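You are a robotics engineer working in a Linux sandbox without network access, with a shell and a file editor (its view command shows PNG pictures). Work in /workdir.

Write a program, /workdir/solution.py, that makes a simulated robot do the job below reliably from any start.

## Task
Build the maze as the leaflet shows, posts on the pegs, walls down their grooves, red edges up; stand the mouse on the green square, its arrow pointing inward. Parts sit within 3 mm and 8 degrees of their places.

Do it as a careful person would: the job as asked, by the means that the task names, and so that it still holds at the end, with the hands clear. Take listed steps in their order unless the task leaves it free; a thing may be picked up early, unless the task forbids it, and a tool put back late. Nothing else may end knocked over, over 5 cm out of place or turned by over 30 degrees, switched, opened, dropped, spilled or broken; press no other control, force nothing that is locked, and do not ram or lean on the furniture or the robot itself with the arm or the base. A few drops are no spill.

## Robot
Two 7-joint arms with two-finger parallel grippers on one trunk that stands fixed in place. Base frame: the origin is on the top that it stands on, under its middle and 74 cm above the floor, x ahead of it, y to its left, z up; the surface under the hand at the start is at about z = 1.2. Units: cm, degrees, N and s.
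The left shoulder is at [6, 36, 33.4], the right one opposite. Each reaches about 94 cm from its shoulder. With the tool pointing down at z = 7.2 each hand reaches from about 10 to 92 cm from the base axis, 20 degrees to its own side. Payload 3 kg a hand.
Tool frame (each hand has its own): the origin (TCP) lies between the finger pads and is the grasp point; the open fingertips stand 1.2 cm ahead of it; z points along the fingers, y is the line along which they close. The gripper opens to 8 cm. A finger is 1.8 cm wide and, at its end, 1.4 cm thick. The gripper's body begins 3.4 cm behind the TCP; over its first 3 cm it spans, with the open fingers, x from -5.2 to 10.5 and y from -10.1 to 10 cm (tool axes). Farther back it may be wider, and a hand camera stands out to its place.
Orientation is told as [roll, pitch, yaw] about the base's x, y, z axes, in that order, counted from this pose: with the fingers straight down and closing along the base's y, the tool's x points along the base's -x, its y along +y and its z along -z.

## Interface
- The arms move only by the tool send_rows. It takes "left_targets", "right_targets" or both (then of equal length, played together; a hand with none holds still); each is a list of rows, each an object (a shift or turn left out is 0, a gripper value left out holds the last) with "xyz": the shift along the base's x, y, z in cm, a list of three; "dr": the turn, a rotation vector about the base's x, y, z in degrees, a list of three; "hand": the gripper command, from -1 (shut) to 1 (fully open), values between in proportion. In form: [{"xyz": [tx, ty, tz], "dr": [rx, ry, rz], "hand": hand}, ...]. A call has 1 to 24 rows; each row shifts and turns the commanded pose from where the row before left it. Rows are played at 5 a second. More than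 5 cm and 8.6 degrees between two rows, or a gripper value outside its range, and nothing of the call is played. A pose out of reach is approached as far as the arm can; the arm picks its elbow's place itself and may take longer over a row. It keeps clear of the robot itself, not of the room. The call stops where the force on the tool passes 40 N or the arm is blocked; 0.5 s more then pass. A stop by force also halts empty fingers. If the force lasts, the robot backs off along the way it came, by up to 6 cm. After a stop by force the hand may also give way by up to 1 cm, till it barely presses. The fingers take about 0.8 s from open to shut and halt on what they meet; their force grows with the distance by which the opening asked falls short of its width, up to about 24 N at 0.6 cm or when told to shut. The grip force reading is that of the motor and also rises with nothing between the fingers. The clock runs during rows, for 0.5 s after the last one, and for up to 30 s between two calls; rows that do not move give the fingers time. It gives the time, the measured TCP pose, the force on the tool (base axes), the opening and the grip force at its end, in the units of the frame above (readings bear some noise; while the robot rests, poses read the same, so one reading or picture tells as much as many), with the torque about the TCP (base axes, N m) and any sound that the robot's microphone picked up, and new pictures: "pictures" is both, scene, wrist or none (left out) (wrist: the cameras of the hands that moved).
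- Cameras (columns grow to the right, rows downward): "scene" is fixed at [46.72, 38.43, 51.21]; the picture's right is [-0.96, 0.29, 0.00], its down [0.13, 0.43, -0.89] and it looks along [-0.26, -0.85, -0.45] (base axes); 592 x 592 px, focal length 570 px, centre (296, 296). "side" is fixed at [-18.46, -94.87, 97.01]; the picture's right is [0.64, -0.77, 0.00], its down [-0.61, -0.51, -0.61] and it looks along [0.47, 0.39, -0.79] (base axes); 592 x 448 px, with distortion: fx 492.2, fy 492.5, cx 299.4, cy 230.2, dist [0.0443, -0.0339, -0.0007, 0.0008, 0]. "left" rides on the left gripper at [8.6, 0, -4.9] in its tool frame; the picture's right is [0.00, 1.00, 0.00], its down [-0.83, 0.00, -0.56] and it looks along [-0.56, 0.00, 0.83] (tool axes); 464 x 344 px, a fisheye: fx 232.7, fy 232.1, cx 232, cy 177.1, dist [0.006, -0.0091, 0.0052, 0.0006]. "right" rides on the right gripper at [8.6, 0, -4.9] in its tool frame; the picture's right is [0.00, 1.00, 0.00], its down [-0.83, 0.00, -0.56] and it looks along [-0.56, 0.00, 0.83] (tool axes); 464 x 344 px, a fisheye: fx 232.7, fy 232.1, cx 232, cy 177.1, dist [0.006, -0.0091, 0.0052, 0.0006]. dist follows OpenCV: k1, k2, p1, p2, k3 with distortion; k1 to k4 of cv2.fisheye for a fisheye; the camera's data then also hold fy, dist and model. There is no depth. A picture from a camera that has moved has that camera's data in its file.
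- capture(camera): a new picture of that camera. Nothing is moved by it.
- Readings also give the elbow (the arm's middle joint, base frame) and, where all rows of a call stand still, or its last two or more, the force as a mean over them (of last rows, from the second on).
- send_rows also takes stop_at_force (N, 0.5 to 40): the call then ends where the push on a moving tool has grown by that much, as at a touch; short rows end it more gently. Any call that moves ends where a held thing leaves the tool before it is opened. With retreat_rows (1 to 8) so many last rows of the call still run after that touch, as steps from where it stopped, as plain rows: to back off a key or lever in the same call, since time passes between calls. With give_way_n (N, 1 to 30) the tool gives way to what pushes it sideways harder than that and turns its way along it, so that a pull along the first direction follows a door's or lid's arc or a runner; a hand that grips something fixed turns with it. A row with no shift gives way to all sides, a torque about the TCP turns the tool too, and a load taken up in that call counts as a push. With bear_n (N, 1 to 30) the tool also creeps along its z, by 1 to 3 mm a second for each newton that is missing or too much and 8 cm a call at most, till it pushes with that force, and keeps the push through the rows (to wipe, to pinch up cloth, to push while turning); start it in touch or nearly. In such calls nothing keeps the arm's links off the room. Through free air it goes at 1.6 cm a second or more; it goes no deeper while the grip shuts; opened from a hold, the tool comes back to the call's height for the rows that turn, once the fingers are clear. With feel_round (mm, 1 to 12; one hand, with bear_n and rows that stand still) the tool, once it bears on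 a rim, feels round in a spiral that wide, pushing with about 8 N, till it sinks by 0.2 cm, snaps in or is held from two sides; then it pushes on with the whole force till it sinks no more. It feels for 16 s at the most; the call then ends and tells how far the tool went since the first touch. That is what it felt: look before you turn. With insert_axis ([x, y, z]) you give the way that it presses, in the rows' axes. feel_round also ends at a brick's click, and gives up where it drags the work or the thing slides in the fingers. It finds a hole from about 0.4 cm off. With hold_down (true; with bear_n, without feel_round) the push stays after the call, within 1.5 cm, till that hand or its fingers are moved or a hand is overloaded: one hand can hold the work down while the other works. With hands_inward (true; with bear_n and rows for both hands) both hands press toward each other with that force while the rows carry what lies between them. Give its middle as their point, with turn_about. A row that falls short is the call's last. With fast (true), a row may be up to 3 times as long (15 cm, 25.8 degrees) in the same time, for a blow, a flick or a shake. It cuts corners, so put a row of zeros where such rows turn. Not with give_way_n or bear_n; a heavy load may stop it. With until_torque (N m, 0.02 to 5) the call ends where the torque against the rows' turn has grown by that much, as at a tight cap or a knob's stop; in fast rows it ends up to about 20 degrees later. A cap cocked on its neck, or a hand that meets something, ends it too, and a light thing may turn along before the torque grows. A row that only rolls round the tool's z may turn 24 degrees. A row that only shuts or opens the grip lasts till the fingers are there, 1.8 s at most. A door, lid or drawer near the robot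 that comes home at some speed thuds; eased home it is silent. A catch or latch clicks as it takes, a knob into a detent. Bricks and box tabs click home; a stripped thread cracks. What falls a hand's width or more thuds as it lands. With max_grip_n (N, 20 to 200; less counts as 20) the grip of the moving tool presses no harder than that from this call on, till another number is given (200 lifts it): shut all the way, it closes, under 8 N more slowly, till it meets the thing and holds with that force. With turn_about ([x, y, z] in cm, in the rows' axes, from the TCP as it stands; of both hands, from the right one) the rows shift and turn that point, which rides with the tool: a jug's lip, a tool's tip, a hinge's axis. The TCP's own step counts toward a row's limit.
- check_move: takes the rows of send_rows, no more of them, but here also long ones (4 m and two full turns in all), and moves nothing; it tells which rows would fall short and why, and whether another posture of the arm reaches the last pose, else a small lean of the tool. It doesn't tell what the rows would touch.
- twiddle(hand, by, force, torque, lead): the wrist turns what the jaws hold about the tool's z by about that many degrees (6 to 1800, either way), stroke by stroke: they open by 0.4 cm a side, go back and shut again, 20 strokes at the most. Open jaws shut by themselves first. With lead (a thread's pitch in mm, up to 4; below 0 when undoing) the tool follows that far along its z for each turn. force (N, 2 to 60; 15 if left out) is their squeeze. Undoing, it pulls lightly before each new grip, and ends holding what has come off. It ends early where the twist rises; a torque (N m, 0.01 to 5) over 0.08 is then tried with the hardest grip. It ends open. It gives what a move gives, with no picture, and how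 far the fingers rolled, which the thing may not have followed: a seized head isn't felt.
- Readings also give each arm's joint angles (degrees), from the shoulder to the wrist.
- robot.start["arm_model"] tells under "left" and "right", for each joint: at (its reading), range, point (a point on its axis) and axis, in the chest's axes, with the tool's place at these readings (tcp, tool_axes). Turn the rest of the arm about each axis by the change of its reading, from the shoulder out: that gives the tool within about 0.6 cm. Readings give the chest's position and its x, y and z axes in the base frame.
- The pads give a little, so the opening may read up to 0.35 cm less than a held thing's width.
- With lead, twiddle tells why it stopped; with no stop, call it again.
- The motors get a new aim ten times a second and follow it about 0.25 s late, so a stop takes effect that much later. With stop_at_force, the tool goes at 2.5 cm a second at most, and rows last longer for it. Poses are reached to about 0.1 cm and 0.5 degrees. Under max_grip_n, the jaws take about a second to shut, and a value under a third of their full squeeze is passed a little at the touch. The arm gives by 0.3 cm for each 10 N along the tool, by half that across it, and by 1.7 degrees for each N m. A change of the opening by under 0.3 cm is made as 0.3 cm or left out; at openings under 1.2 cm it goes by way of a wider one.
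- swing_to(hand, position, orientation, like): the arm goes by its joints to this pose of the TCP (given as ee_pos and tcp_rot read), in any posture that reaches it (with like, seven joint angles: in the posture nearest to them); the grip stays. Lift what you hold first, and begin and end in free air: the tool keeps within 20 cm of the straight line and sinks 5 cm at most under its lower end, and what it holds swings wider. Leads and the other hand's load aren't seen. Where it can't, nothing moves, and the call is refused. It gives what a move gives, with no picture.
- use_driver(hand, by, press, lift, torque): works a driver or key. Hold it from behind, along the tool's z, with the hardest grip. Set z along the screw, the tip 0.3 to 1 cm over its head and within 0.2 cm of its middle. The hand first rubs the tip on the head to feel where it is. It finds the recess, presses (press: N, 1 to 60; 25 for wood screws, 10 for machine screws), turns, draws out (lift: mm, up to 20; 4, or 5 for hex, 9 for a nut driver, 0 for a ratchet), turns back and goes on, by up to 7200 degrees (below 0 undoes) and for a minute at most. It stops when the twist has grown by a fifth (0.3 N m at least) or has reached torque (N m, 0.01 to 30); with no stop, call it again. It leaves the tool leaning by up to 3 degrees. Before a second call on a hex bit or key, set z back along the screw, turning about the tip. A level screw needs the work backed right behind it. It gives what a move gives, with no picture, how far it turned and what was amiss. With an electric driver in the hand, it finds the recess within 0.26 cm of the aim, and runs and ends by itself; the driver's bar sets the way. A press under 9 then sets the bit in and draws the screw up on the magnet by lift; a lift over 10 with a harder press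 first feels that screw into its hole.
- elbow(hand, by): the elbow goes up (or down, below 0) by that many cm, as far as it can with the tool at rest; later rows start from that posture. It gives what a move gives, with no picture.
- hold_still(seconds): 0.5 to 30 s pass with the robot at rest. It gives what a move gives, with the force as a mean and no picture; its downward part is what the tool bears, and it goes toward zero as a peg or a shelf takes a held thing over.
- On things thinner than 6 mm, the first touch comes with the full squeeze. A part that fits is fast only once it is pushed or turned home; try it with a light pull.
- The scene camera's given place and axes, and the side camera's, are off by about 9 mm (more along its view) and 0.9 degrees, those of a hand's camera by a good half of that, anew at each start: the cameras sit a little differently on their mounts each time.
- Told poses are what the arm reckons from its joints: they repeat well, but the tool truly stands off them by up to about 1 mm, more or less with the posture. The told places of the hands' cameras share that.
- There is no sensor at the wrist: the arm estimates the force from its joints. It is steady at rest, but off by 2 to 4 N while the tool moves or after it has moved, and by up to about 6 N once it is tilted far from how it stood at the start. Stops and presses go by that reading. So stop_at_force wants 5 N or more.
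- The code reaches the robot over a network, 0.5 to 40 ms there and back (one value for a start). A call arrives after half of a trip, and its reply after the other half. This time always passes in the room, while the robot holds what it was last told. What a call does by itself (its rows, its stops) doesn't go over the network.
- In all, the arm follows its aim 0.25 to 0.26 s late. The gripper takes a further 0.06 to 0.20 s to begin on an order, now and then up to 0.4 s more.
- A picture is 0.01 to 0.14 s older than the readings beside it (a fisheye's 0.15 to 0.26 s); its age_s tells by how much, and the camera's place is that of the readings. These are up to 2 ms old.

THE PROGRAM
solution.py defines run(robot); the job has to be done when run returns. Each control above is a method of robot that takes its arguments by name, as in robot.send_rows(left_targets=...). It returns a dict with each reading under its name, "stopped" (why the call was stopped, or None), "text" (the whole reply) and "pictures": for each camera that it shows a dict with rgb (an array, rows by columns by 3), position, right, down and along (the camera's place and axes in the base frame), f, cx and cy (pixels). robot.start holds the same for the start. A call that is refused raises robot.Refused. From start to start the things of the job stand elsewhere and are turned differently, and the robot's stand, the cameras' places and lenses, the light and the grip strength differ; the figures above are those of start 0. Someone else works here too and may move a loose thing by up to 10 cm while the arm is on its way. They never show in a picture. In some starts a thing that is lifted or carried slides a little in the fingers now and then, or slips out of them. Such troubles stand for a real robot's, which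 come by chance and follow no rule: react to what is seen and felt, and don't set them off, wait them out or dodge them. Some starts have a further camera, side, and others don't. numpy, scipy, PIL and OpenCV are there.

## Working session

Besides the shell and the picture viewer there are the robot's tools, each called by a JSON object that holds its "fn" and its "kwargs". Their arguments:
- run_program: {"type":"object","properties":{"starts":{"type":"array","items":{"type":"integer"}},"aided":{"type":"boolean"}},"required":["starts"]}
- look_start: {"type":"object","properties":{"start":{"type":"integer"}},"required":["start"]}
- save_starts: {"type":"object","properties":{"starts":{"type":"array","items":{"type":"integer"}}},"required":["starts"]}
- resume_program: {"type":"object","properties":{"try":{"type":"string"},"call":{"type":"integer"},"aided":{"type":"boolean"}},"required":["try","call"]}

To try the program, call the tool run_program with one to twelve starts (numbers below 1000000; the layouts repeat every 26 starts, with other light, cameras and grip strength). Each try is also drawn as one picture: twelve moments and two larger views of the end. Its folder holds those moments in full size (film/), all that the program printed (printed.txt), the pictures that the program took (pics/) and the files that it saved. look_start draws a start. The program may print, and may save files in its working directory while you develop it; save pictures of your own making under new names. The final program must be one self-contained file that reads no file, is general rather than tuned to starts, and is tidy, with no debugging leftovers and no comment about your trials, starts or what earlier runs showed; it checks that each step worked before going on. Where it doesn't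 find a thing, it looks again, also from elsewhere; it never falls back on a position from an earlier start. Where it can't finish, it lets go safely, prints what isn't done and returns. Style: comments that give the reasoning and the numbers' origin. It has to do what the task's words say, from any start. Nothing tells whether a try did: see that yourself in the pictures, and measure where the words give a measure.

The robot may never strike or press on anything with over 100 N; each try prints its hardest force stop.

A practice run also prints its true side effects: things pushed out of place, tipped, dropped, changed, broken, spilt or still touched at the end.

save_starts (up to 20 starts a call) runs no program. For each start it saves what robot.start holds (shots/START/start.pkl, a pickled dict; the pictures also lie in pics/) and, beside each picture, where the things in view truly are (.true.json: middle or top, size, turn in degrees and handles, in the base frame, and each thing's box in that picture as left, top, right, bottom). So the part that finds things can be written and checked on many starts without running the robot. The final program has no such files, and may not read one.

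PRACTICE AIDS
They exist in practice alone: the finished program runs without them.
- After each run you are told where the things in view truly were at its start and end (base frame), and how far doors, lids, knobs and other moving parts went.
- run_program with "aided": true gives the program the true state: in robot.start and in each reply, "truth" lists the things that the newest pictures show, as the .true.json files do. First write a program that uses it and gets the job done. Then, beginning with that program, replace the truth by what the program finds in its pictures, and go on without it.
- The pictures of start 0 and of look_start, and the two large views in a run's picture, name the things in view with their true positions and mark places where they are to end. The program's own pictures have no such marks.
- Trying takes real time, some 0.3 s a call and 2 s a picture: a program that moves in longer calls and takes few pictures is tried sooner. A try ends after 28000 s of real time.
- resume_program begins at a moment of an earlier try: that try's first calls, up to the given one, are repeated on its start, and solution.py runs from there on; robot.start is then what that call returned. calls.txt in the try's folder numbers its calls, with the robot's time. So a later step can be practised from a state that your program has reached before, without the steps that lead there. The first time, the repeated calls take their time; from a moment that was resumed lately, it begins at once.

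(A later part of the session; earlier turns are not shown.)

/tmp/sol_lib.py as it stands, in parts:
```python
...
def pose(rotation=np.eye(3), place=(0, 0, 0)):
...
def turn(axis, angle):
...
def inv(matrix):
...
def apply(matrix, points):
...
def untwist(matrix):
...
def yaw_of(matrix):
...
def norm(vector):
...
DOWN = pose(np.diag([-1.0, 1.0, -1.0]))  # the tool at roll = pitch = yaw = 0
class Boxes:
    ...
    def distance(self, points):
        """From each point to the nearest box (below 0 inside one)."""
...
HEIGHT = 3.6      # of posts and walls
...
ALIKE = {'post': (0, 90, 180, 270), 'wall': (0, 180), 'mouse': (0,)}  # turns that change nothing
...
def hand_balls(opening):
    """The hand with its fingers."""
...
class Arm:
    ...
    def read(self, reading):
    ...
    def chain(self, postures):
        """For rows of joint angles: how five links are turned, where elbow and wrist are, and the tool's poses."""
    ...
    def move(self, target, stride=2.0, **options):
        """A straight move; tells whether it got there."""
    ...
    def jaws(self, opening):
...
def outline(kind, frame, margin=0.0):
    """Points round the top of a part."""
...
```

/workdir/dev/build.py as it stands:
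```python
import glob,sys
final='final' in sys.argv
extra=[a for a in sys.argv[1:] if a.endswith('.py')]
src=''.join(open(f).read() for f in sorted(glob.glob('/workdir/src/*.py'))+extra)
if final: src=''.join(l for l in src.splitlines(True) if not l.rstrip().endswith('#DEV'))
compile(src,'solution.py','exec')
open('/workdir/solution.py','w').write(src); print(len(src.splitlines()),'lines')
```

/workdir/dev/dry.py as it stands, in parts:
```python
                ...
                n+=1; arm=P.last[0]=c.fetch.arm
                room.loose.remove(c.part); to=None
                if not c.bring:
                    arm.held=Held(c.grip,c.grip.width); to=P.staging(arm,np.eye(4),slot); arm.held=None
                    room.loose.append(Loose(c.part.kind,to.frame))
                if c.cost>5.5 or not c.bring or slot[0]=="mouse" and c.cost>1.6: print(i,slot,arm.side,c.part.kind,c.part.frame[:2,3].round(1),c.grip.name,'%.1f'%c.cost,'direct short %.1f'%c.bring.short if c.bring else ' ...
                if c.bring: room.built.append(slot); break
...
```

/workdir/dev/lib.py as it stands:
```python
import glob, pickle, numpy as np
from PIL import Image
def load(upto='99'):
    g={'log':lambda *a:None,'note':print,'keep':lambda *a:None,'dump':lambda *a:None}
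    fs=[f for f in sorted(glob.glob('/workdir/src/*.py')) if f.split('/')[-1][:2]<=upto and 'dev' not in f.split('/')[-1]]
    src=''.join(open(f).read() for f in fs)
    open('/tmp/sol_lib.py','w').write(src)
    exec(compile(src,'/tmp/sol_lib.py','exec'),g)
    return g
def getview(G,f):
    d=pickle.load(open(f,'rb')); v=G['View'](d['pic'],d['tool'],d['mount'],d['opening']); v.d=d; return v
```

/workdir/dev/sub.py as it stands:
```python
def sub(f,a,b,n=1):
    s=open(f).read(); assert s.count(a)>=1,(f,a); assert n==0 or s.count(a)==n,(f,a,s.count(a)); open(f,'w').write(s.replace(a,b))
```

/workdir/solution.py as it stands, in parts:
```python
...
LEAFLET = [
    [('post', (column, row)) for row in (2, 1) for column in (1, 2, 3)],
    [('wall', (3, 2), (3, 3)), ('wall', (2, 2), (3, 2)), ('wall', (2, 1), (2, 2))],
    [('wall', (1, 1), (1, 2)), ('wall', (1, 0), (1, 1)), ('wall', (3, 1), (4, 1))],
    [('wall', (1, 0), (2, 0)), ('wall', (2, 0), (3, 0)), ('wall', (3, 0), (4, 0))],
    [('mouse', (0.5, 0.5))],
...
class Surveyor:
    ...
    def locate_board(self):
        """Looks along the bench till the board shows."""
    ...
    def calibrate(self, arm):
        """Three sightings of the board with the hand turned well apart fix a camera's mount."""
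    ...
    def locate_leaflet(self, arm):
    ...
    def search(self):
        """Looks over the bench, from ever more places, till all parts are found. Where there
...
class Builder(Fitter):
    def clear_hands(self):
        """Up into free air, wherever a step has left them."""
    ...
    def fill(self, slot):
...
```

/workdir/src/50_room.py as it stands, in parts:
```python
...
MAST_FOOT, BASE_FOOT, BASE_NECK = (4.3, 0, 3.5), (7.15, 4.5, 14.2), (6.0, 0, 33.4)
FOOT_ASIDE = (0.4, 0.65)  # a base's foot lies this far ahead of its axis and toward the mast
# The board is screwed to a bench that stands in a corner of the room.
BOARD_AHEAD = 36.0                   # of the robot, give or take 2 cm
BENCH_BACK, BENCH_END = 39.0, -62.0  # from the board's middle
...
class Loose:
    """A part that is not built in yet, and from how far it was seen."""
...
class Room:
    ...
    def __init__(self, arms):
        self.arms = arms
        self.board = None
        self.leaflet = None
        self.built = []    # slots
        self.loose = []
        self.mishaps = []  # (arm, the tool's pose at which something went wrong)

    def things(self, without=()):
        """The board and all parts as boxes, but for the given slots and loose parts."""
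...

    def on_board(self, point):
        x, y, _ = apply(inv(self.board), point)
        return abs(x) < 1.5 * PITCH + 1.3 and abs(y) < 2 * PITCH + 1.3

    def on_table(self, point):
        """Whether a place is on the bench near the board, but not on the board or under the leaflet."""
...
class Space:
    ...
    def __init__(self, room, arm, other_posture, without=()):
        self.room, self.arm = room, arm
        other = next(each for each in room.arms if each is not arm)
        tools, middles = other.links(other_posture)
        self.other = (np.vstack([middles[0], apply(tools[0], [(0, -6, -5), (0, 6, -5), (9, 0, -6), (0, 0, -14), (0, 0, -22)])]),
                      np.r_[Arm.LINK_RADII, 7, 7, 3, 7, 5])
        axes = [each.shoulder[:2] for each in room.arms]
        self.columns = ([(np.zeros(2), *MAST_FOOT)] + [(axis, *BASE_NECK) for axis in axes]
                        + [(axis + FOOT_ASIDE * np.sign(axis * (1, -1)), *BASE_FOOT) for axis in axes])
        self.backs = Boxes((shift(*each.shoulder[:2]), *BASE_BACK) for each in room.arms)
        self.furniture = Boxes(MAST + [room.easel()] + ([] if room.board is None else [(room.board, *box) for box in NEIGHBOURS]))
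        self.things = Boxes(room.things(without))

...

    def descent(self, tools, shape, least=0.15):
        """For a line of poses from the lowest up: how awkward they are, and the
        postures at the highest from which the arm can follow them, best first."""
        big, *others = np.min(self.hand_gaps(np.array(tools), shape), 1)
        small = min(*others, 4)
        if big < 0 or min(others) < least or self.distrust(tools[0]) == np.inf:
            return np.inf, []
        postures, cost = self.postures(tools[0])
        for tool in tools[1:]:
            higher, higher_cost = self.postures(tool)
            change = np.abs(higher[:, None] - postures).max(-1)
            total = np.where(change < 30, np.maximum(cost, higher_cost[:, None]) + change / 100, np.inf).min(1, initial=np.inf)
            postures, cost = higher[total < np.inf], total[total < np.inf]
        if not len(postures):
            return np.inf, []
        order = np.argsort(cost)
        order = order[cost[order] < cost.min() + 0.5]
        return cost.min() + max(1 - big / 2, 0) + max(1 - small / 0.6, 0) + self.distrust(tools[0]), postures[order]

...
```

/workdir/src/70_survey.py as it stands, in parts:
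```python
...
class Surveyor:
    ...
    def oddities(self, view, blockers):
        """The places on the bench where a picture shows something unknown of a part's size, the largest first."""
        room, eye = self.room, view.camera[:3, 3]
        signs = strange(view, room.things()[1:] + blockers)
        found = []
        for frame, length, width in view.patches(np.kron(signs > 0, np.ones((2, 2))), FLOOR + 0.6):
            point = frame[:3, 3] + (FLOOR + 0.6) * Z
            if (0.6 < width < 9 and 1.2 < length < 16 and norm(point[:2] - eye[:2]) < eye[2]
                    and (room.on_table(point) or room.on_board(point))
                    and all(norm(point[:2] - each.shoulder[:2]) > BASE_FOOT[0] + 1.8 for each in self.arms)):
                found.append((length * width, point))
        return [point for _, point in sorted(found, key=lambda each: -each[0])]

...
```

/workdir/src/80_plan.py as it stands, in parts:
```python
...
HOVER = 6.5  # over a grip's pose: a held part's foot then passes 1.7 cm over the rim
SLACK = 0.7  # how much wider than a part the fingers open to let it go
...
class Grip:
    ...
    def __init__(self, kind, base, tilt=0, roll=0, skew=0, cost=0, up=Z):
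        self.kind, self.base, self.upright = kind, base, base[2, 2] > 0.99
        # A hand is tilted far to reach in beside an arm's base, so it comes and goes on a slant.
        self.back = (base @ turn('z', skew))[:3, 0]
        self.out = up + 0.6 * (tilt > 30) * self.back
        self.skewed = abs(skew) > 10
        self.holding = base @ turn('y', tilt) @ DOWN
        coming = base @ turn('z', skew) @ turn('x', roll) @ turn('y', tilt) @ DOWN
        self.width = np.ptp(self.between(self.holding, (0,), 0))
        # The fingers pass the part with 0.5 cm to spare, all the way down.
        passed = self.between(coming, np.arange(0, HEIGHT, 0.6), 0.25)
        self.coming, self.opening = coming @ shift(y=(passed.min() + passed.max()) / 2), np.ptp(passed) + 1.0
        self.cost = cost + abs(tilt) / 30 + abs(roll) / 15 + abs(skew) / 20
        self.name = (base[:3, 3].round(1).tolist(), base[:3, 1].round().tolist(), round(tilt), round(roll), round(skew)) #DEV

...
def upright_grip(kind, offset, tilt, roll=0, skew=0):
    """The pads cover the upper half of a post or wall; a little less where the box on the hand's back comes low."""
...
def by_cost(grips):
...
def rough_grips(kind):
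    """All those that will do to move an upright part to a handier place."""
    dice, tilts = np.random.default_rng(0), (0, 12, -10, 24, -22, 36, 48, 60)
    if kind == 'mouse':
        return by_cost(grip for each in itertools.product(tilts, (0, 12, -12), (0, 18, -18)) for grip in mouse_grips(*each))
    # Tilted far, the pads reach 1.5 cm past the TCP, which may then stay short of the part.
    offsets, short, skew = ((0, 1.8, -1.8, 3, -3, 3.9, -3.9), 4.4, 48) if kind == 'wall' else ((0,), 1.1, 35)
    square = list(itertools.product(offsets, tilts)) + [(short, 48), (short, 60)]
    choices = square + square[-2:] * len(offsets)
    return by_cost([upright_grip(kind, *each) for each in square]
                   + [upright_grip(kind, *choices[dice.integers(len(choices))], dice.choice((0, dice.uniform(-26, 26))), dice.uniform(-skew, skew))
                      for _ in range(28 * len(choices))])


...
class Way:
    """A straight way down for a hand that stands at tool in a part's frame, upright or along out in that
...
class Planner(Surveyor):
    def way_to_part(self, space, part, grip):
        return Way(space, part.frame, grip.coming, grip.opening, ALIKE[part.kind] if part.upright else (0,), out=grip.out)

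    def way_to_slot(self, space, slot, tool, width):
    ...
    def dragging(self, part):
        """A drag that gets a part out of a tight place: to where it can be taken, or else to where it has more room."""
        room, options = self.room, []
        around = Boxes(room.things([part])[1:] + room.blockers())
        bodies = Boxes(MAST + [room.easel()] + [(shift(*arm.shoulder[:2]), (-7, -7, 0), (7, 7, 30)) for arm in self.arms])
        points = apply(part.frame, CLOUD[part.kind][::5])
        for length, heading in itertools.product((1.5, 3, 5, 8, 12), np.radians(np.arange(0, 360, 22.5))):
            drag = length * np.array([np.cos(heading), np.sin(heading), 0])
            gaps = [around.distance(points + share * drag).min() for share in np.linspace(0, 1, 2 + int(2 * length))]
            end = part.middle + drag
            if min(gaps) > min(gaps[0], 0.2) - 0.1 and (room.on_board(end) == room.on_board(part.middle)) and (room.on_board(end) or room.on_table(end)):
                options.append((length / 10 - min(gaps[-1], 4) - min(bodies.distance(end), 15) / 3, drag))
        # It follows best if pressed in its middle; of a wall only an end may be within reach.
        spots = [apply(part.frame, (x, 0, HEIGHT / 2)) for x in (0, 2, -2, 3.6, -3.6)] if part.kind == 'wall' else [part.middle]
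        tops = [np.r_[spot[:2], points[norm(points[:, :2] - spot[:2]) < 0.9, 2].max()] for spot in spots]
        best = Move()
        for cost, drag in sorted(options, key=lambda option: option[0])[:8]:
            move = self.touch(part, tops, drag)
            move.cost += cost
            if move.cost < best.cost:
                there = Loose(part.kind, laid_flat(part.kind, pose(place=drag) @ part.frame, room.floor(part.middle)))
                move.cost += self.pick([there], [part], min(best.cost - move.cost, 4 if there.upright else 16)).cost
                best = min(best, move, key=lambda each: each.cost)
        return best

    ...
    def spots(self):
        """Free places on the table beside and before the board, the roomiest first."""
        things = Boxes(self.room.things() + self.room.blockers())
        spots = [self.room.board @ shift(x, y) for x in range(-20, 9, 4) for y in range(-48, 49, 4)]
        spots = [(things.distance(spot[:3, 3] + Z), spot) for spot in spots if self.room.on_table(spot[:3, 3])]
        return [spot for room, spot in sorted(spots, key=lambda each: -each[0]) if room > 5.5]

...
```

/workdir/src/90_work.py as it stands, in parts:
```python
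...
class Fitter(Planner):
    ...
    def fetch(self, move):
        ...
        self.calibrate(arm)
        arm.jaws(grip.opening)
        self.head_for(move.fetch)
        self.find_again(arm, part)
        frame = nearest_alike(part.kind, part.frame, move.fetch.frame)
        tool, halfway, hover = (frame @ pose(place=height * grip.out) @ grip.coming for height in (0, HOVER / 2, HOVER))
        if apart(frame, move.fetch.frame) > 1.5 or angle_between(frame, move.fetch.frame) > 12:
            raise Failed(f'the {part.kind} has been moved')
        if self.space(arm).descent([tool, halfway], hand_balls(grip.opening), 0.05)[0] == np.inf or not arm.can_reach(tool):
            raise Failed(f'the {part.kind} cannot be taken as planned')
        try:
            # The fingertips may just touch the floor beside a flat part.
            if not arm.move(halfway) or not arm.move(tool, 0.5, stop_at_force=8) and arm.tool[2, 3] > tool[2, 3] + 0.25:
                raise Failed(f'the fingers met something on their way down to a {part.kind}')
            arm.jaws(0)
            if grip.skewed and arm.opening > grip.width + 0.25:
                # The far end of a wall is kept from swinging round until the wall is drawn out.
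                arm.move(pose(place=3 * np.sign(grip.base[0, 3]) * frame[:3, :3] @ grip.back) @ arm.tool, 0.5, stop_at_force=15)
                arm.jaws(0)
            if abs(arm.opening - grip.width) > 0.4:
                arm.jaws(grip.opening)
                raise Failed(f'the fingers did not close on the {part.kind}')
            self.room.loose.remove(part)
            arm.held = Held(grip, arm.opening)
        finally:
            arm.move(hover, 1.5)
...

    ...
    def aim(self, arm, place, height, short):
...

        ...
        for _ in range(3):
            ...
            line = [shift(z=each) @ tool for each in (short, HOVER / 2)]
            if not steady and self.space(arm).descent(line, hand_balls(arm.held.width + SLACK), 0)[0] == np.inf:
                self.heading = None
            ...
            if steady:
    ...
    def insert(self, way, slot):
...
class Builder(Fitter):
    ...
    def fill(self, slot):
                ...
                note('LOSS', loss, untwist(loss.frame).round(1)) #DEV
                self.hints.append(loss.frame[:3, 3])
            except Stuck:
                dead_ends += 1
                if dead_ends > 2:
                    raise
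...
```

```bash
cd /workdir; sed -n 618,668p runs/023_start57/log.txt | cut -c1-230; echo; sed -n 752,779p runs/023_start68/log.txt | cut -c1-330
```

```text
  # PLAN ('wall', (1, 0), (2, 0)) right wall [ 12.2 -23.8   1.8] ([3.0, 0.0, 2.9], [0.0, 1.0, 0.0], 48, 0, -38) 5.68 relay
    557.0 r rows [21.88, -44.92, 9.53] [0.1, 11.7, -90.0] F[-1.5, -1.3, 0.9] w3.98 g0.1 j[-23, 7, -27, 161, -152, -24, -167] 
    559.9 r swing(2) [44.27, -25.28, 16.73] [-0.3, 28.7, 165.5] F[-1.7, 0.6, 1.1] w3.98 g0.1 j[-2, -9, 10, 161, -82, 9, -77] 
    563.1 r swing(4) [9.76, -17.83, 9.41] [-0.1, 47.7, 99.5] F[-0.3, -2.1, -2.2] w3.98 g0.0 j[42, 3, 44, 163, -13, 63, -2] 
  # view v071 cpu 60
  #   seen wall [ 11.98 -23.73  -0.  ] 137.4 1.0
  # again [ 0.  0. -0.  0. -0.  0.] 1.0
    565.2 r rows [9.83, -19.71, 6.08] [0.0, 48.3, 99.6] F[-2.0, -0.5, -0.7] w3.98 g0.0 j[46, 11, 37, 164, -21, 57, 5] 
    567.3 r rows [10.07, -21.66, 2.92] [0.0, 48.2, 99.6] F[-0.9, -1.7, -1.3] w3.98 g0.1 j[47, 18, 31, 165, -31, 52, 11] 
    568.5 r rows [10.04, -21.66, 2.95] [-0.3, 48.4, 100.0] F[-1.5, -1.5, -0.6] w1.35 g19.6 j[47, 19, 31, 165, -31, 52, 12] 
    569.6 r rows [9.97, -21.31, 2.91] [-0.4, 48.0, 99.9] F[-7.5, 4.2, -1.5] w1.25 g20.2 j[47, 19, 31, 164, -31, 52, 12] STOP stopped in row 3 (right hand): the force on the tool changed by as much as was asked; the commanded pose 
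    570.3 r rows [9.98, -21.31, 2.91] [-0.3, 48.0, 100.0] F[-7.7, 4.0, -1.4] w1.25 g20.0 j[47, 19, 31, 164, -31, 52, 12] 
    571.5 r SLIPPED [9.79, -19.2, 7.41] [0.6, 47.9, 99.8] F[-0.6, -0.2, -2.9] w0.0 g15.9 j[45, 7, 39, 164, -17, 59, 1] STOP stopped in row 4 (right hand): the held thing left the tool; the commanded pose is now the measured one
  # LOSS a wall slipped out of the fingers [ 10.3 -22.2   4.5   0.4   0.3  99.4]
    572.4 r rows [9.8, -19.21, 9.26] [0.6, 48.0, 99.7] F[-1.4, 0.6, -2.4] w0.0 g15.8 j[45, 1, 41, 165, -12, 62, -3] 
    574.3 r swing(0) [12.36, -18.13, 21.11] [-0.1, 34.6, 60.1] F[-0.2, -3.1, -1.8] w0.0 g15.4 j[46, -34, 23, 167, 13, 81, -5] 
  # view v072 cpu 61
  #   seen wall [ 11.39 -24.86  -0.  ] 111.8 1.0
  # new wall [ 11.4 -24.9  -0. ] 112
  # PLAN ('wall', (1, 0), (2, 0)) right wall [ 11.4 -24.9   1.8] ([1.8, 0.0, 2.9], [0.0, 1.0, 0.0], 48, 3, -11) 4.4 relay
    586.3 r rows [12.34, -18.09, 21.16] [-0.2, 34.8, 60.1] F[-1.0, -2.5, -2.1] w2.8 g0.2 j[46, -34, 23, 166, 13, 81, -5] 
    588.0 r swing(3) [9.91, -19.33, 9.42] [4.1, 48.2, 104.2] F[-1.0, -1.5, -1.6] w2.8 g0.0 j[61, 1, 25, 165, -11, 62, -7] 
  # view v073 cpu 71
  #   seen wall [ 11.26 -24.83   0.  ] 112.1 1.0
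  # again [-0.  0.  0.  0.  0. -0.] 1.0
    590.1 r rows [10.12, -21.33, 6.08] [4.0, 48.0, 104.4] F[-2.2, 0.6, -2.4] w2.8 g0.1 j[60, 8, 23, 167, -18, 55, -2] 
    592.2 r rows [10.53, -23.15, 2.91] [4.0, 47.9, 104.4] F[-1.2, -0.1, -0.1] w2.8 g0.1 j[62, 15, 16, 168, -25, 48, 3] 
    593.3 r rows [10.71, -23.1, 2.93] [3.9, 47.9, 105.1] F[7.9, -0.3, -1.8] w1.3 g20.2 j[62, 15, 16, 168, -26, 48, 3] 
    594.4 r rows [10.62, -22.86, 2.89] [3.8, 47.8, 105.5] F[-0.4, 3.4, -0.8] w1.27 g20.0 j[62, 15, 16, 167, -26, 48, 3] STOP stopped in row 3 (right hand): the force on the tool changed by as much as was asked; the commanded pose 
    595.1 r rows [10.62, -22.86, 2.89] [3.7, 47.8, 105.5] F[2.3, 1.6, -0.7] w1.27 g20.3 j[62, 15, 16, 167, -26, 48, 3] 
    596.3 r SLIPPED [9.84, -20.58, 7.63] [4.2, 47.6, 103.8] F[-3.4, -0.7, -2.8] w0.0 g16.1 j[62, 4, 22, 167, -13, 58, -5] STOP stopped in row 4 (right hand): the held thing left the tool; the commanded pose is now the measured one
  # LOSS a wall slipped out of the fingers [ 10.  -22.4   4.7   2.3   2.3 100.7]
    597.2 r rows [9.83, -20.55, 9.32] [4.2, 47.7, 103.8] F[-2.1, -1.8, -1.7] w0.0 g15.8 j[62, -1, 23, 167, -10, 61, -8] 
    599.0 r swing(1) [9.86, -17.89, 21.18] [0.2, 34.6, 90.2] F[0.3, -0.9, -3.5] w0.0 g16.2 j[68, -34, 16, 168, 3, 79, -13] 
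  # view v074 cpu 71
  #   seen wall [ 11.3 -24.9  -0. ] 112.3 0.97
  # new wall [ 11.3 -24.9  -0. ] 112
  # PLAN ('wall', (1, 0), (2, 0)) right wall [ 11.3 -24.9   1.8] ([1.8, 0.0, 2.9], [0.0, 1.0, 0.0], 48, 3, -11) 4.45 relay
    610.7 r rows [9.87, -17.86, 21.19] [0.1, 34.8, 90.2] F[0.2, -0.8, -3.6] w2.8 g0.0 j[67, -34, 17, 168, 3, 79, -13] 
    612.4 r swing(2) [9.77, -19.37, 9.43] [4.3, 48.1, 104.8] F[-0.6, -0.7, 0.5] w2.8 g0.1 j[63, 1, 23, 165, -11, 62, -7] 
  # view v075 cpu 80
  #   seen wall [ 11.24 -24.83   0.  ] 112.7 1.0
  # again [-0.   -0.    0.    0.    0.    0.02] 1.0
    614.5 r rows [10.04, -21.3, 6.07] [4.2, 48.2, 105.1] F[-1.0, -2.2, -0.5] w2.8 g0.2 j[62, 8, 21, 167, -17, 55, -3] 
    616.6 r rows [10.52, -23.25, 2.9] [4.0, 47.7, 104.9] F[-1.2, -0.9, -1.1] w2.8 g0.1 j[58, 16, 20, 168, -27, 48, 4] 
    617.5 r rows [10.69, -23.18, 2.91] [3.7, 47.7, 105.6] F[9.7, -0.4, 0.9] w1.3 g20.1 j[58, 15, 20, 168, -28, 48, 4] 
    618.7 r rows [10.63, -23.02, 2.92] [3.5, 47.9, 106.2] F[1.3, 2.7, -0.5] w1.25 g19.6 j[59, 16, 20, 167, -28, 48, 4] STOP stopped in row 3 (right hand): the force on the tool changed by as much as was asked; the commanded pose n
    619.4 r rows [10.63, -23.02, 2.93] [3.0, 47.5, 105.4] F[5.7, 0.1, -0.6] w1.27 g19.3 j[59, 15, 20, 168, -28, 48, 5] 
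    620.6 r SLIPPED [9.69, -20.52, 7.73] [4.1, 47.9, 104.7] F[-1.5, -2.6, -2.4] w0.0 g16.0 j[58, 4, 27, 167, -14, 58, -5] STOP stopped in row 4 (right hand): the held thing left the tool; the commanded pose is now the measured one
  # LOSS a wall slipped out of the fingers [  9.9 -22.3   4.9   2.    2.4 101.6]
    621.5 r rows [9.69, -20.51, 9.31] [4.0, 47.9, 104.5] F[-1.6, -1.4, -3.8] w0.0 g15.7 j[59, -1, 28, 167, -10, 61, -7] 

  # PLAN ('wall', (2, 0), (3, 0)) left wall [16.6 35.3  1.8] ([4.4, 0.0, 3.0], [0.0, 1.0, 0.0], 60, 0, -33) 6.48 relay
    702.8 l rows [22.02, 2.45, 12.03] [-0.1, 59.9, -90.6] F[1.1, -0.6, -1.2] w3.03 g0.1 j[37, 33, 37, 119, -28, 97, 4] 
    705.1 l swing(0) [34.06, 25.93, 10.43] [17.7, 51.1, -12.8] F[0.5, 0.1, 0.8] w3.03 g0.0 j[16, 17, 9, 138, -11, 78, 12] 
    707.4 l swing(2) [20.26, 42.06, 9.45] [0.1, 60.1, 49.0] F[0.6, -1.6, 2.8] w3.03 g0.0 j[-17, 9, -18, 160, 14, 72, 0] 
  # view v089 cpu 99
  #   seen wall [16.54 35.21 -0.  ] 82.1 1.0
  # again [-0.  0. -0. -0. -0. -0.] 1.0
  # FAULT the wall cannot be taken as planned
  # PLAN ('wall', (2, 0), (3, 0)) left wall [16.5 35.2  1.8] ([4.4, 0.0, 3.0], [0.0, 1.0, 0.0], 60, 0, -42) 7.35 relay
    724.6 l rows [20.26, 42.06, 9.45] [0.1, 60.1, 49.0] F[0.5, -1.8, 2.6] w3.33 g0.0 j[-17, 9, -18, 160, 14, 72, 0] 
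    725.4 l swing(0) [20.73, 41.36, 9.44] [0.0, 60.1, 39.8] F[1.4, -0.7, 4.0] w3.33 g0.0 j[-14, 9, -15, 160, 11, 72, 0] 
  # view v090 cpu 114
  #   seen wall [16.56 35.24 -0.  ] 81.9 0.97
  # again [-0.  0. -0. -0. -0. -0.] 0.97
    727.5 l rows [19.26, 40.06, 6.3] [0.0, 60.1, 39.4] F[1.1, 0.0, 2.5] w3.33 g0.0 j[-13, 15, -13, 161, 15, 65, -3] 
    729.6 l rows [17.74, 38.89, 3.0] [-0.1, 60.1, 39.4] F[-0.4, -0.2, 4.0] w3.33 g0.0 j[-14, 22, -11, 162, 19, 58, -6] 
    730.8 l rows [17.98, 39.02, 3.09] [0.1, 59.4, 39.8] F[4.9, 4.3, 3.6] w0.0 g23.1 j[-14, 22, -11, 162, 19, 58, -6] 
    732.3 l rows [18.0, 39.04, 3.1] [0.2, 59.3, 39.9] F[0.5, 0.2, 3.6] w3.4 g0.0 j[-14, 22, -11, 162, 19, 58, -5] 
    734.6 l rows [20.47, 41.22, 9.48] [-0.3, 60.2, 39.1] F[0.4, 0.1, 2.0] w3.4 g0.1 j[-14, 9, -15, 160, 11, 72, 0] 
  # FAULT the fingers did not close on the wall
  # PLAN ('wall', (2, 0), (3, 0)) left wall [16.6 35.2  1.8] ([4.4, 0.0, 3.0], [0.0, 1.0, 0.0], 60, -8, -41) 8.27 relay
    751.8 l rows [20.47, 41.27, 9.42] [-0.2, 60.2, 39.2] F[-0.2, 0.4, 2.4] w3.81 g0.1 j[-14, 9, -15, 160, 11, 72, 0] 
    752.7 l swing(1) [20.72, 41.52, 9.59] [-16.7, 58.8, 26.6] F[-0.2, 0.2, 2.2] w3.81 g0.0 j[-16, 9, -16, 160, 14, 72, -10] 
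  # view v091 cpu 130
  #   seen wall [15.46 34.25 -0.  ] 76.1 1.0
  # again [-0.  0. -0.  0. -0. -0.] 1.0
  # FAULT the wall cannot be taken as planned
  # NO PLAN [('mouse', array([ 34.2, -28.6,   1. ])), ('wall', array([15.5, 34.2,  1.8]))]
```

View /workdir/runs/023_start57/film.png

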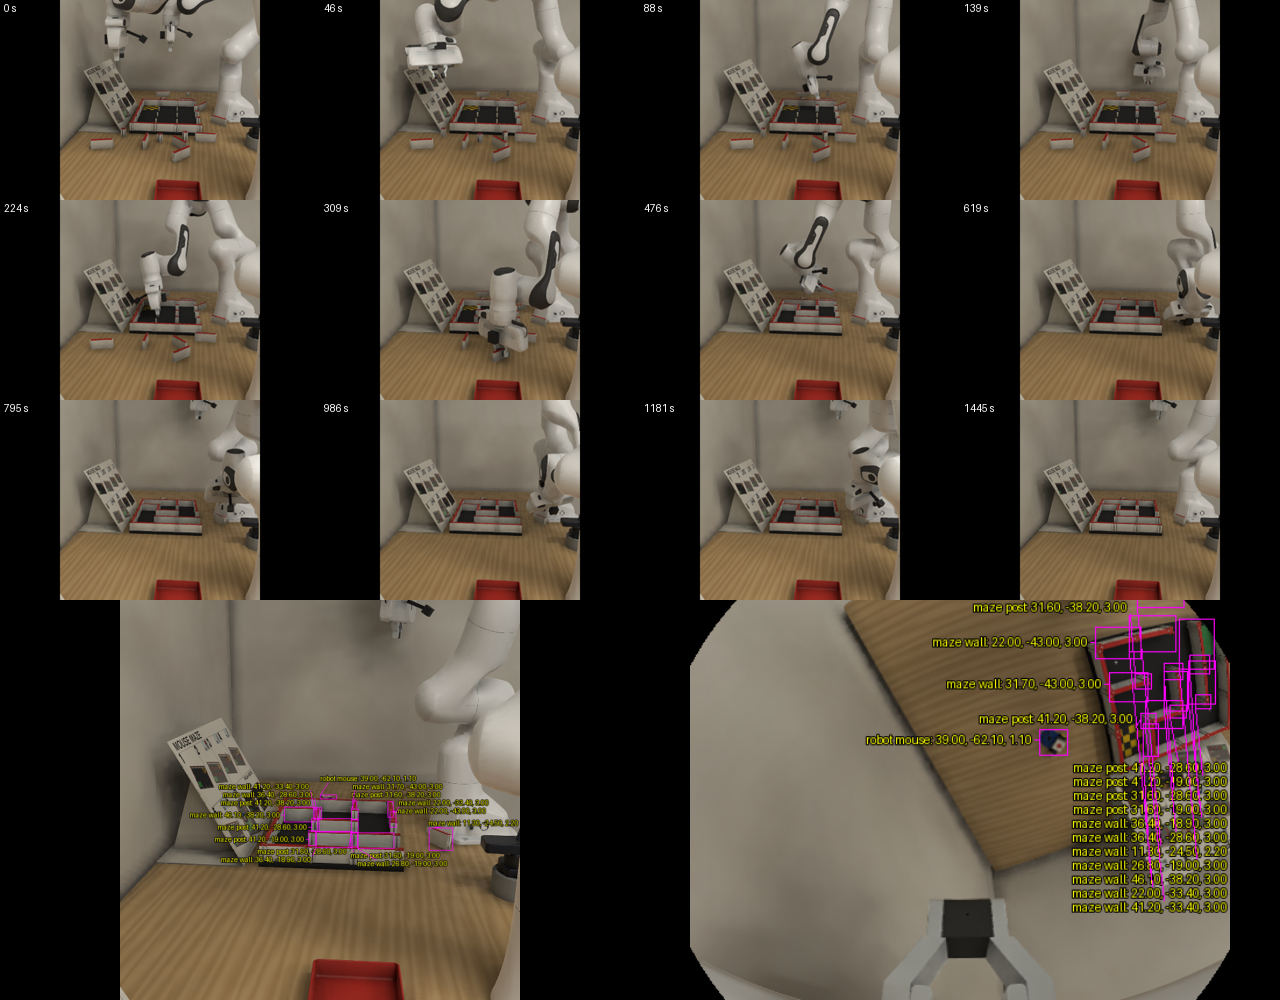

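```bash
cd /workdir; export OMP_NUM_THREADS=1; cat dev/show.py; cat dev/t18.py | head -30; python dev/show.py view/a.png 1.4 2 0 runs/023_start57/v07[1235].pkl
```

```text
import sys,pickle,numpy as np,cv2
from PIL import Image
# show.py out scale cols flip files...
out,sc,cols,flip=sys.argv[1],float(sys.argv[2]),int(sys.argv[3]),int(sys.argv[4])
ims=[]
for f in sys.argv[5:]:
    crop=None
    if '@' in f: f,c=f.split('@'); crop=[int(x) for x in c.split(',')]
    if f.endswith('.pkl'):
        d=pickle.load(open(f,'rb')); im=d['pic']['rgb'] if 'pic' in d else d['rgb']
    else: im=np.array(Image.open(f).convert('RGB'))
    if crop: im=im[crop[1]:crop[3],crop[0]:crop[2]]
    if flip: im=im[::-1,::-1]
    im=cv2.resize(np.ascontiguousarray(im),None,fx=sc,fy=sc,interpolation=cv2.INTER_CUBIC)
    cv2.putText(im,f.split('/')[-1][:-4],(3,14),cv2.FONT_HERSHEY_SIMPLEX,0.5,(0,255,255),1)
    ims.append(im)
h=max(x.shape[0] for x in ims); w=max(x.shape[1] for x in ims)
rows=-(-len(ims)//cols)
M=np.zeros((h*rows,w*cols,3),np.uint8)
for j,x in enumerate(ims): M[(j//cols)*h:(j//cols)*h+x.shape[0],(j%cols)*w:(j%cols)*w+x.shape[1]]=x
Image.fromarray(M).save(out)
import sys,time; sys.path.insert(0,'dev')
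from lib import *
import cv2
G=load('60'); globals().update(G)
def draw(v,kind,frame,col=(0,255,255),im=None,sc=2):
    im=cv2.resize(v.rgb,None,fx=sc,fy=sc,interpolation=cv2.INTER_CUBIC) if im is None else im
    hx,hy=(3.9,0.5) if kind=='wall' else HALF[kind]
    C=np.array(list(itertools.product((-hx,hx),(-hy,hy),(0,TALL[kind]))))
    for i,j in itertools.combinations(range(8),2):
        if (C[i]!=C[j]).sum()==1:
            p=(v.project(apply(frame,np.linspace(C[i],C[j],6)))+0.5)*sc-0.5
            cv2.polylines(im,[np.round(p*16).astype(np.int32)],False,(0,0,255) if C[i][2]>0 and C[j][2]>0 else col,1,cv2.LINE_AA,4)
    return im
def crop(v,im,pt,sc=2,h=130):
    x,y=((v.project(np.array(pt,float))+0.5)*sc).astype(int); im=cv2.copyMakeBorder(im,h*3,h*3,h*3,h*3,0)
    x=np.clip(x,-h,v.rgb.shape[1]*sc+h); y=np.clip(y,-h,v.rgb.shape[0]*sc+h)
    return im[y+2*h:y+4*h,x+2*h:x+4*h]
if __name__=='__main__':
    rows=[]
    for run,ids,seeds,built in (('013_start21',(40,41,42),[(43,-54,2)],LEAFLET[0]),('013_start4',(13,16,17),[(37,12,1),(32.4,9.3,1)],[])):
        views=[getview(G,f'runs/{run}/v{i:03d}.pkl') for i in ids]
        b=[l for l in open(f'runs/{run}/log.txt') if 'adjust' in l][4]; x,y=map(float,b.split('[')[1].split()[:2])
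        board=flat(x,y,0)
        room=Room([]); room.board=board; room.built=list(built); room.leaflet=board@shift(18)
        for seed in seeds:
            t=time.time(); r=find_fallen(views,np.array(seed,float),room.things(),[room.easel()]); print(time.time()-t)
            if r:
                room.loose.append(Loose(*r))
                rows.append(np.hstack([crop(v,draw(v,*r),seed) for v in views]))
    Image.fromarray(np.vstack(rows)).save('/tmp/a.png')
```

View /workdir/view/a.png

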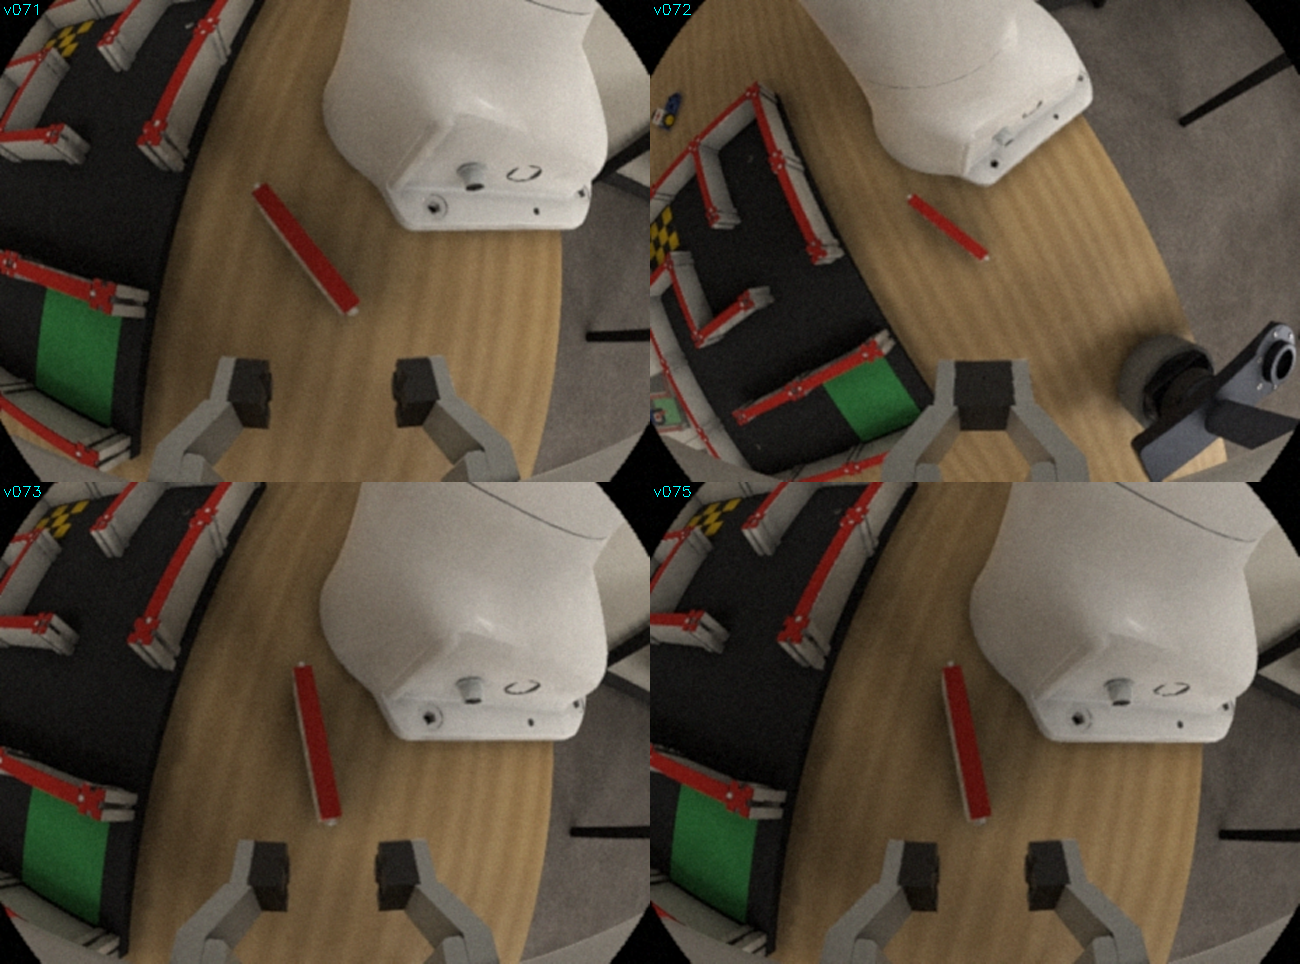

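```bash
cd /workdir; export OMP_NUM_THREADS=1; cat > /tmp/e3.py <<'EOF'
import sys; sys.path.insert(0,'dev')
from sub import sub
f='src/50_room.py'
sub(f,"""FOOT_ASIDE = (0.4, 0.65)  # a base's foot lies this far ahead of its axis and toward the mast
""","""FOOT_ASIDE = (0.4, 0.65)  # a base's foot lies this far ahead of its axis and toward the mast
FOOT_GUARD = 9.5          # a standing part that is forced nearer to the foot's middle wedges fast under its bulge
""")
sub(f,"""        self.arms = arms
        self.board = None
""","""        self.arms = arms
        self.feet = np.array([arm.shoulder[:2] + FOOT_ASIDE * np.sign(arm.shoulder[:2] * (1, -1)) for arm in arms])
        self.board = None
""")
sub(f,"""        axes = [each.shoulder[:2] for each in room.arms]
        self.columns = ([(np.zeros(2), *MAST_FOOT)] + [(axis, *BASE_NECK) for axis in axes]
                        + [(axis + FOOT_ASIDE * np.sign(axis * (1, -1)), *BASE_FOOT) for axis in axes])
""","""        self.columns = ([(np.zeros(2), *MAST_FOOT)] + [(foot, *BASE_FOOT) for foot in room.feet]
                        + [(each.shoulder[:2], *BASE_NECK) for each in room.arms])
""")
sub(f,"""    def on_board(self, point):
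""","""    def off_feet(self, points):
        \"\"\"How far points stay outside the guards round the arms' bases.\"\"\"
        return norm(points[..., None, :2] - self.feet).min() - FOOT_GUARD

    def on_board(self, point):
""")
sub(f,"""    def descent(self, tools, shape, least=0.15):
        \"\"\"For a line of poses from the lowest up: how awkward they are, and the
        postures at the highest from which the arm can follow them, best first.\"\"\"
""","""    def descent(self, tools, shape, least=0.15, leeway=0.0):
        \"\"\"For a line of poses from the lowest up: how awkward they are, and the postures at the highest
        from which the arm can follow them, best first. The hand keeps least off the parts and the
        table; it may use up leeway of the margin round the big things.\"\"\"
""")
sub(f,"if big < 0 or min(others)","if big < -leeway or min(others)")
f='src/70_survey.py'
sub(f,"""                    and (room.on_table(point) or room.on_board(point))
                    and all(norm(point[:2] - each.shoulder[:2]) > BASE_FOOT[0] + 1.8 for each in self.arms)):
""","""                    and (room.on_table(point) or room.on_board(point)) and room.off_feet(point) > -1):
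""")
f='src/80_plan.py'
sub(f,"""        self.back = (base @ turn('z', skew))[:3, 0]
        self.out = up + 0.6 * (tilt > 30) * self.back
        self.skewed = abs(skew) > 10
""","""        self.out = up + 0.6 * (tilt > 30) * (base @ turn('z', skew))[:3, 0]
        self.skewed = skew != 0
""")
sub(f,"""    offsets, short, skew = ((0, 1.8, -1.8, 3, -3, 3.9, -3.9), 4.4, 48) if kind == 'wall' else ((0,), 1.1, 35)
    square = list(itertools.product(offsets, tilts)) + [(short, 48), (short, 60)]
    choices = square + square[-2:] * len(offsets)
    return by_cost([upright_grip(kind, *each) for each in square]
                   + [upright_grip(kind, *choices[dice.integers(len(choices))], dice.choice((0, dice.uniform(-26, 26))), dice.uniform(-skew, skew))
                      for _ in range(28 * len(choices))])
""","""    offsets, short, most = ((0, 1.8, -1.8, 3, -3, 3.9, -3.9), 4.4, 48) if kind == 'wall' else ((0,), 1.1, 35)
    square = list(itertools.product(offsets, tilts))
    slanted = [(*each, dice.choice((0, dice.uniform(-26, 26))), dice.uniform(-most, most)) for each in square * 28]
    # With so little of it between them, pads that come much askew squeeze the part out.
    shallow = itertools.product((short,), (48, 60), (0,), range(-18, 19, 3))
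    return by_cost(upright_grip(kind, *each) for each in itertools.chain(square, slanted, shallow))
""")
sub(f,"""        return Way(space, part.frame, grip.coming, grip.opening, ALIKE[part.kind] if part.upright else (0,), out=grip.out)
""","""        turns = ALIKE[part.kind] if part.upright else (0,)
        if grip.skewed:
            swung = apply(grip.coming @ inv(grip.holding), outline(part.kind, np.eye(4)))
            turns = [angle for angle in turns if self.room.off_feet(apply(part.frame @ turn('z', angle), swung)) > 0.2]
        return Way(space, part.frame, grip.coming, grip.opening, turns, out=grip.out)
""")
sub(f,"""        for length, heading in itertools.product((1.5, 3, 5, 8, 12), np.radians(np.arange(0, 360, 22.5))):
            drag = length * np.array([np.cos(heading), np.sin(heading), 0])
            gaps = [around.distance(points + share * drag).min() for share in np.linspace(0, 1, 2 + int(2 * length))]
            end = part.middle + drag
            if min(gaps) > min(gaps[0], 0.2) - 0.1 and (room.on_board(end) == room.on_board(part.middle)) and (room.on_board(end) or room.on_table(end)):
                options.append((length / 10 - min(gaps[-1], 4) - min(bodies.distance(end), 15) / 3, drag))
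        # It follows best if pressed in its middle; of a wall only an end may be within reach.
        spots = [apply(part.frame, (x, 0, HEIGHT / 2)) for x in (0, 2, -2, 3.6, -3.6)] if part.kind == 'wall' else [part.middle]
""","""        for length, heading in itertools.product((1.5, 3, 5, 8, 12), np.arange(0, 360, 22.5)):
            drag = apply(turn('z', yaw_of(part.frame) + heading), length * X)
            gaps = [min(around.distance(moving).min(), room.off_feet(moving))
                    for moving in np.linspace(points, points + drag, 2 + int(2 * length))]
            end = part.middle + drag
            same_floor = room.on_board(end) if room.on_board(part.middle) else room.on_table(end)
            if min(gaps) > min(gaps[0], 0.2) - 0.1 and same_floor:
                topples = part.upright and part.kind == 'wall' and heading % 180 != 0
                options.append((length / 10 + 10 * topples - min(gaps[-1], 4) - min(bodies.distance(end), 15) / 3, drag))
        # It follows best if pressed in its middle; of a wall only an end may be within reach.
        spots = [apply(part.frame, (x, 0, HEIGHT / 2)) for x in (0, 1, -1, 2, -2, 3.6, -3.6)] if part.kind == 'wall' else [part.middle]
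""")
sub(f,"""        spots = [(things.distance(spot[:3, 3] + Z), spot) for spot in spots if self.room.on_table(spot[:3, 3])]
""","""        spots = [(min(things.distance(spot[:3, 3] + Z), self.room.off_feet(spot[:3, 3])), spot)
                 for spot in spots if self.room.on_table(spot[:3, 3])]
""")
f='src/90_work.py'
sub(f,"""            if grip.skewed and arm.opening > grip.width + 0.25:
                # The far end of a wall is kept from swinging round until the wall is drawn out.
                arm.move(pose(place=3 * np.sign(grip.base[0, 3]) * frame[:3, :3] @ grip.back) @ arm.tool, 0.5, stop_at_force=15)
                arm.jaws(0)
""","")
sub(f,"hand_balls(grip.opening), 0.05)[0]","hand_balls(grip.opening), 0.05, 0.3)[0]")
sub(f,"hand_balls(arm.held.width + SLACK), 0)[0]","hand_balls(arm.held.width + SLACK), 0, 0.3)[0]")
sub(f,"""                self.hints.append(loss.frame[:3, 3])
            except Stuck:""","""                self.hints.append(loss.frame[:3, 3])
                if self.heading and norm(self.heading[1][:3, 3] - loss.frame[:3, 3]) < HOVER:
                    self.room.mishaps.append(self.heading)  # so near to its place it may have caught on something
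            except Stuck:""")
s=open('dev/dry.py').read()
s=s.replace("""                room.loose.remove(c.part); to=None
""","""                room.loose.remove(c.part); to=None
                if c.grip is None:
                    print(i,slot,'DRAG',arm.side,c.part.kind,c.part.frame[:2,3].round(1),c.drag.round(1),untwist(c.fetch.end@DOWN).round(1),'%.1f'%c.cost,flush=True)
                    room.loose.append(Loose(c.part.kind,pose(place=c.drag)@c.part.frame)); continue
""")
open('dev/dry.py','w').write(s)
EOF
python /tmp/e3.py; (timeout 560 python dev/dry.py 5 2 23 > /tmp/d1.txt 2>&1 &) ; timeout 560 python dev/dry.py 16 11 19; cat /tmp/d1.txt; grep -n " 70[0-3]\.\| 69[0-9]\." runs/023_start68/calls.txt | cut -c1-120 | tail; grep -n " 55[0-8]\." runs/023_start57/calls.txt | cut -c1-120 | tail -5
```

```text
16 ('post', (2, 2)) left post [12.3 -3.7] ([0.0, 0.0, 2.9], [0.0, 1.0, 0.0], 48, 0, -10) 2.7 relay [32. 37.]
16 ('wall', (1, 0), (2, 0)) left wall [ 6.5 15.3] ([3.9, 0.0, 3.0], [0.0, 1.0, 0.0], 60, 0, 0) 6.7 direct short 2.0
16 ('wall', (2, 0), (3, 0)) DRAG left wall [16.8 35. ] [1.1 7.9 0. ] [17.7 37.   5.   0.  60.   0. ] 5.3
16 carries 18 cpu 74
11 ('post', (2, 2)) right post [ 16.9 -30.7] ([1.1, 0.0, 3.0], [0.0, 1.0, 0.0], 60, 0, 0) 3.3 relay [ 28. -39.]
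11 ('wall', (2, 0), (3, 0)) left wall [16.6 28.5] ([4.4, 0.0, 2.9], [0.0, 1.0, 0.0], 48, 0, 0) 4.9 relay [44. 45.]
11 carries 18 cpu 46
19 ('wall', (2, 0), (3, 0)) right wall [4.  6.9] ([3.9, 0.0, 3.0], [0.0, 1.0, 0.0], 60, 0, 0) 7.2 direct short 2.0
19 ('wall', (3, 0), (4, 0)) right wall [51.3 -1.1] ([3.0, 0.0, 2.8], [0.0, 1.0, 0.0], 36, 0, 0) 5.8 direct short 1.4
19 ('wall', (1, 0), (2, 0)) DRAG left wall [ 18.8 -31.9] [1.  2.8 0. ] [ 18.8 -32.8   5.1   0.   50.    0. ] 3.9
19 ('wall', (1, 0), (2, 0)) left wall [ 19.8 -29.1] ([-3.9, 0.0, 2.8], [0.0, 1.0, 0.0], -10, 0, 0) 2.2 relay [44. 19.]
19 ('mouse', (0.5, 0.5)) right mouse [ 12.5 -59.1] ([-1.5, 0.0, 2.3], [-1.0, 0.0, 0.0], 12, 0, 0) 3.0 direct short 0.0
19 carries 18 cpu 89
5 ('wall', (2, 0), (3, 0)) right wall [ 17.8 -46.8] ([3.9, 0.0, 3.0], [0.0, 1.0, 0.0], 60, 0, 0) 7.4 direct short 2.0
5 ('wall', (1, 0), (2, 0)) DRAG left wall [ 12.1 -23.7] [-8.8  8.2  0. ] [ 15.  -26.    5.1 -13.1  48.8  28.1] -1.7
5 carries 17 cpu 68
2 ('post', (2, 2)) left post [ 10.8 -22. ] ([0.0, 0.0, 2.8], [0.0, 1.0, 0.0], -22, 0, 0) 1.9 relay [32. 15.]
2 ('post', (1, 2)) left post [10.6 -3.2] ([0.0, 0.0, 2.8], [0.0, 1.0, 0.0], 36, 0, -1) 2.6 relay [32. 19.]
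2 ('wall', (2, 0), (3, 0)) right wall [ 17.3 -31.3] ([4.4, 0.0, 2.9], [0.0, 1.0, 0.0], 48, 0, 3) 4.0 relay [36. 15.]
2 ('wall', (2, 0), (3, 0)) right wall [36.4 15.4] ([3.9, 0.0, 3.0], [0.0, 1.0, 0.0], 60, 0, 0) 6.7 direct short 2.0
2 ('wall', (1, 0), (2, 0)) right wall [ 13. -48.] ([0.0, 0.0, 2.8], [0.0, 1.0, 0.0], 36, 0, -27) 5.0 relay [44. 19.]
2 ('mouse', (0.5, 0.5)) right mouse [ 10.6 -61.8] ([-1.5, 0.0, 2.1], [1.0, -0.0, 0.0], 0, 0, 0) 3.3 direct short 0.0
2 carries 20 cpu 82
23 ('post', (2, 2)) left post [10.3 -4.7] ([0.0, 0.0, 3.0], [0.0, 1.0, 0.0], 60, 0, -5) 2.5 relay [44. 49.]
23 ('wall', (2, 0), (3, 0)) right wall [ 8.4 21. ] ([-1.8, 0.0, 2.8], [0.0, 1.0, 0.0], -22, 0, 36) 4.2 relay [ 44. -47.]
23 ('mouse', (0.5, 0.5)) left mouse [ 11.4 -18.6] ([-1.5, 0.0, 2.2], [1.0, -0.0, 0.0], -10, 0, 0) 3.5 direct short 0.0
23 carries 18 cpu 47
505:505 702.8 s send_rows
422:422 557.0 s send_rows
```

```bash
cd /workdir; cat > dev/x10.py <<'EOF'


def _build(self):
    self.clear_hands()
    arm = self.locate_board()
    y = self.room.board[1, 3]
    todo = [('wall', (2, 0), (3, 0))] if y > -5 else [('wall', (1, 0), (2, 0))]
    self.room.built = [s for step in LEAFLET[:4] for s in step if s not in todo]
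    self.calibrate(arm)
    self.locate_leaflet(arm)
    self.search()
    for slot in todo + LEAFLET[4]:
        self.fill(slot)
Builder.build = _build
EOF
python dev/build.py dev/x10.py; tail -20 solution.py | head -8
```

```text
2188 lines
    try:
        builder.build()
    except Failed as fault:
        undone = [slot for step in LEAFLET for slot in step if slot not in builder.room.built]
        print(f'Not finished: {fault}. Still to be put in:', ', '.join(f'{kind} at {places}' for kind, *places in undone))
    builder.retire()
```

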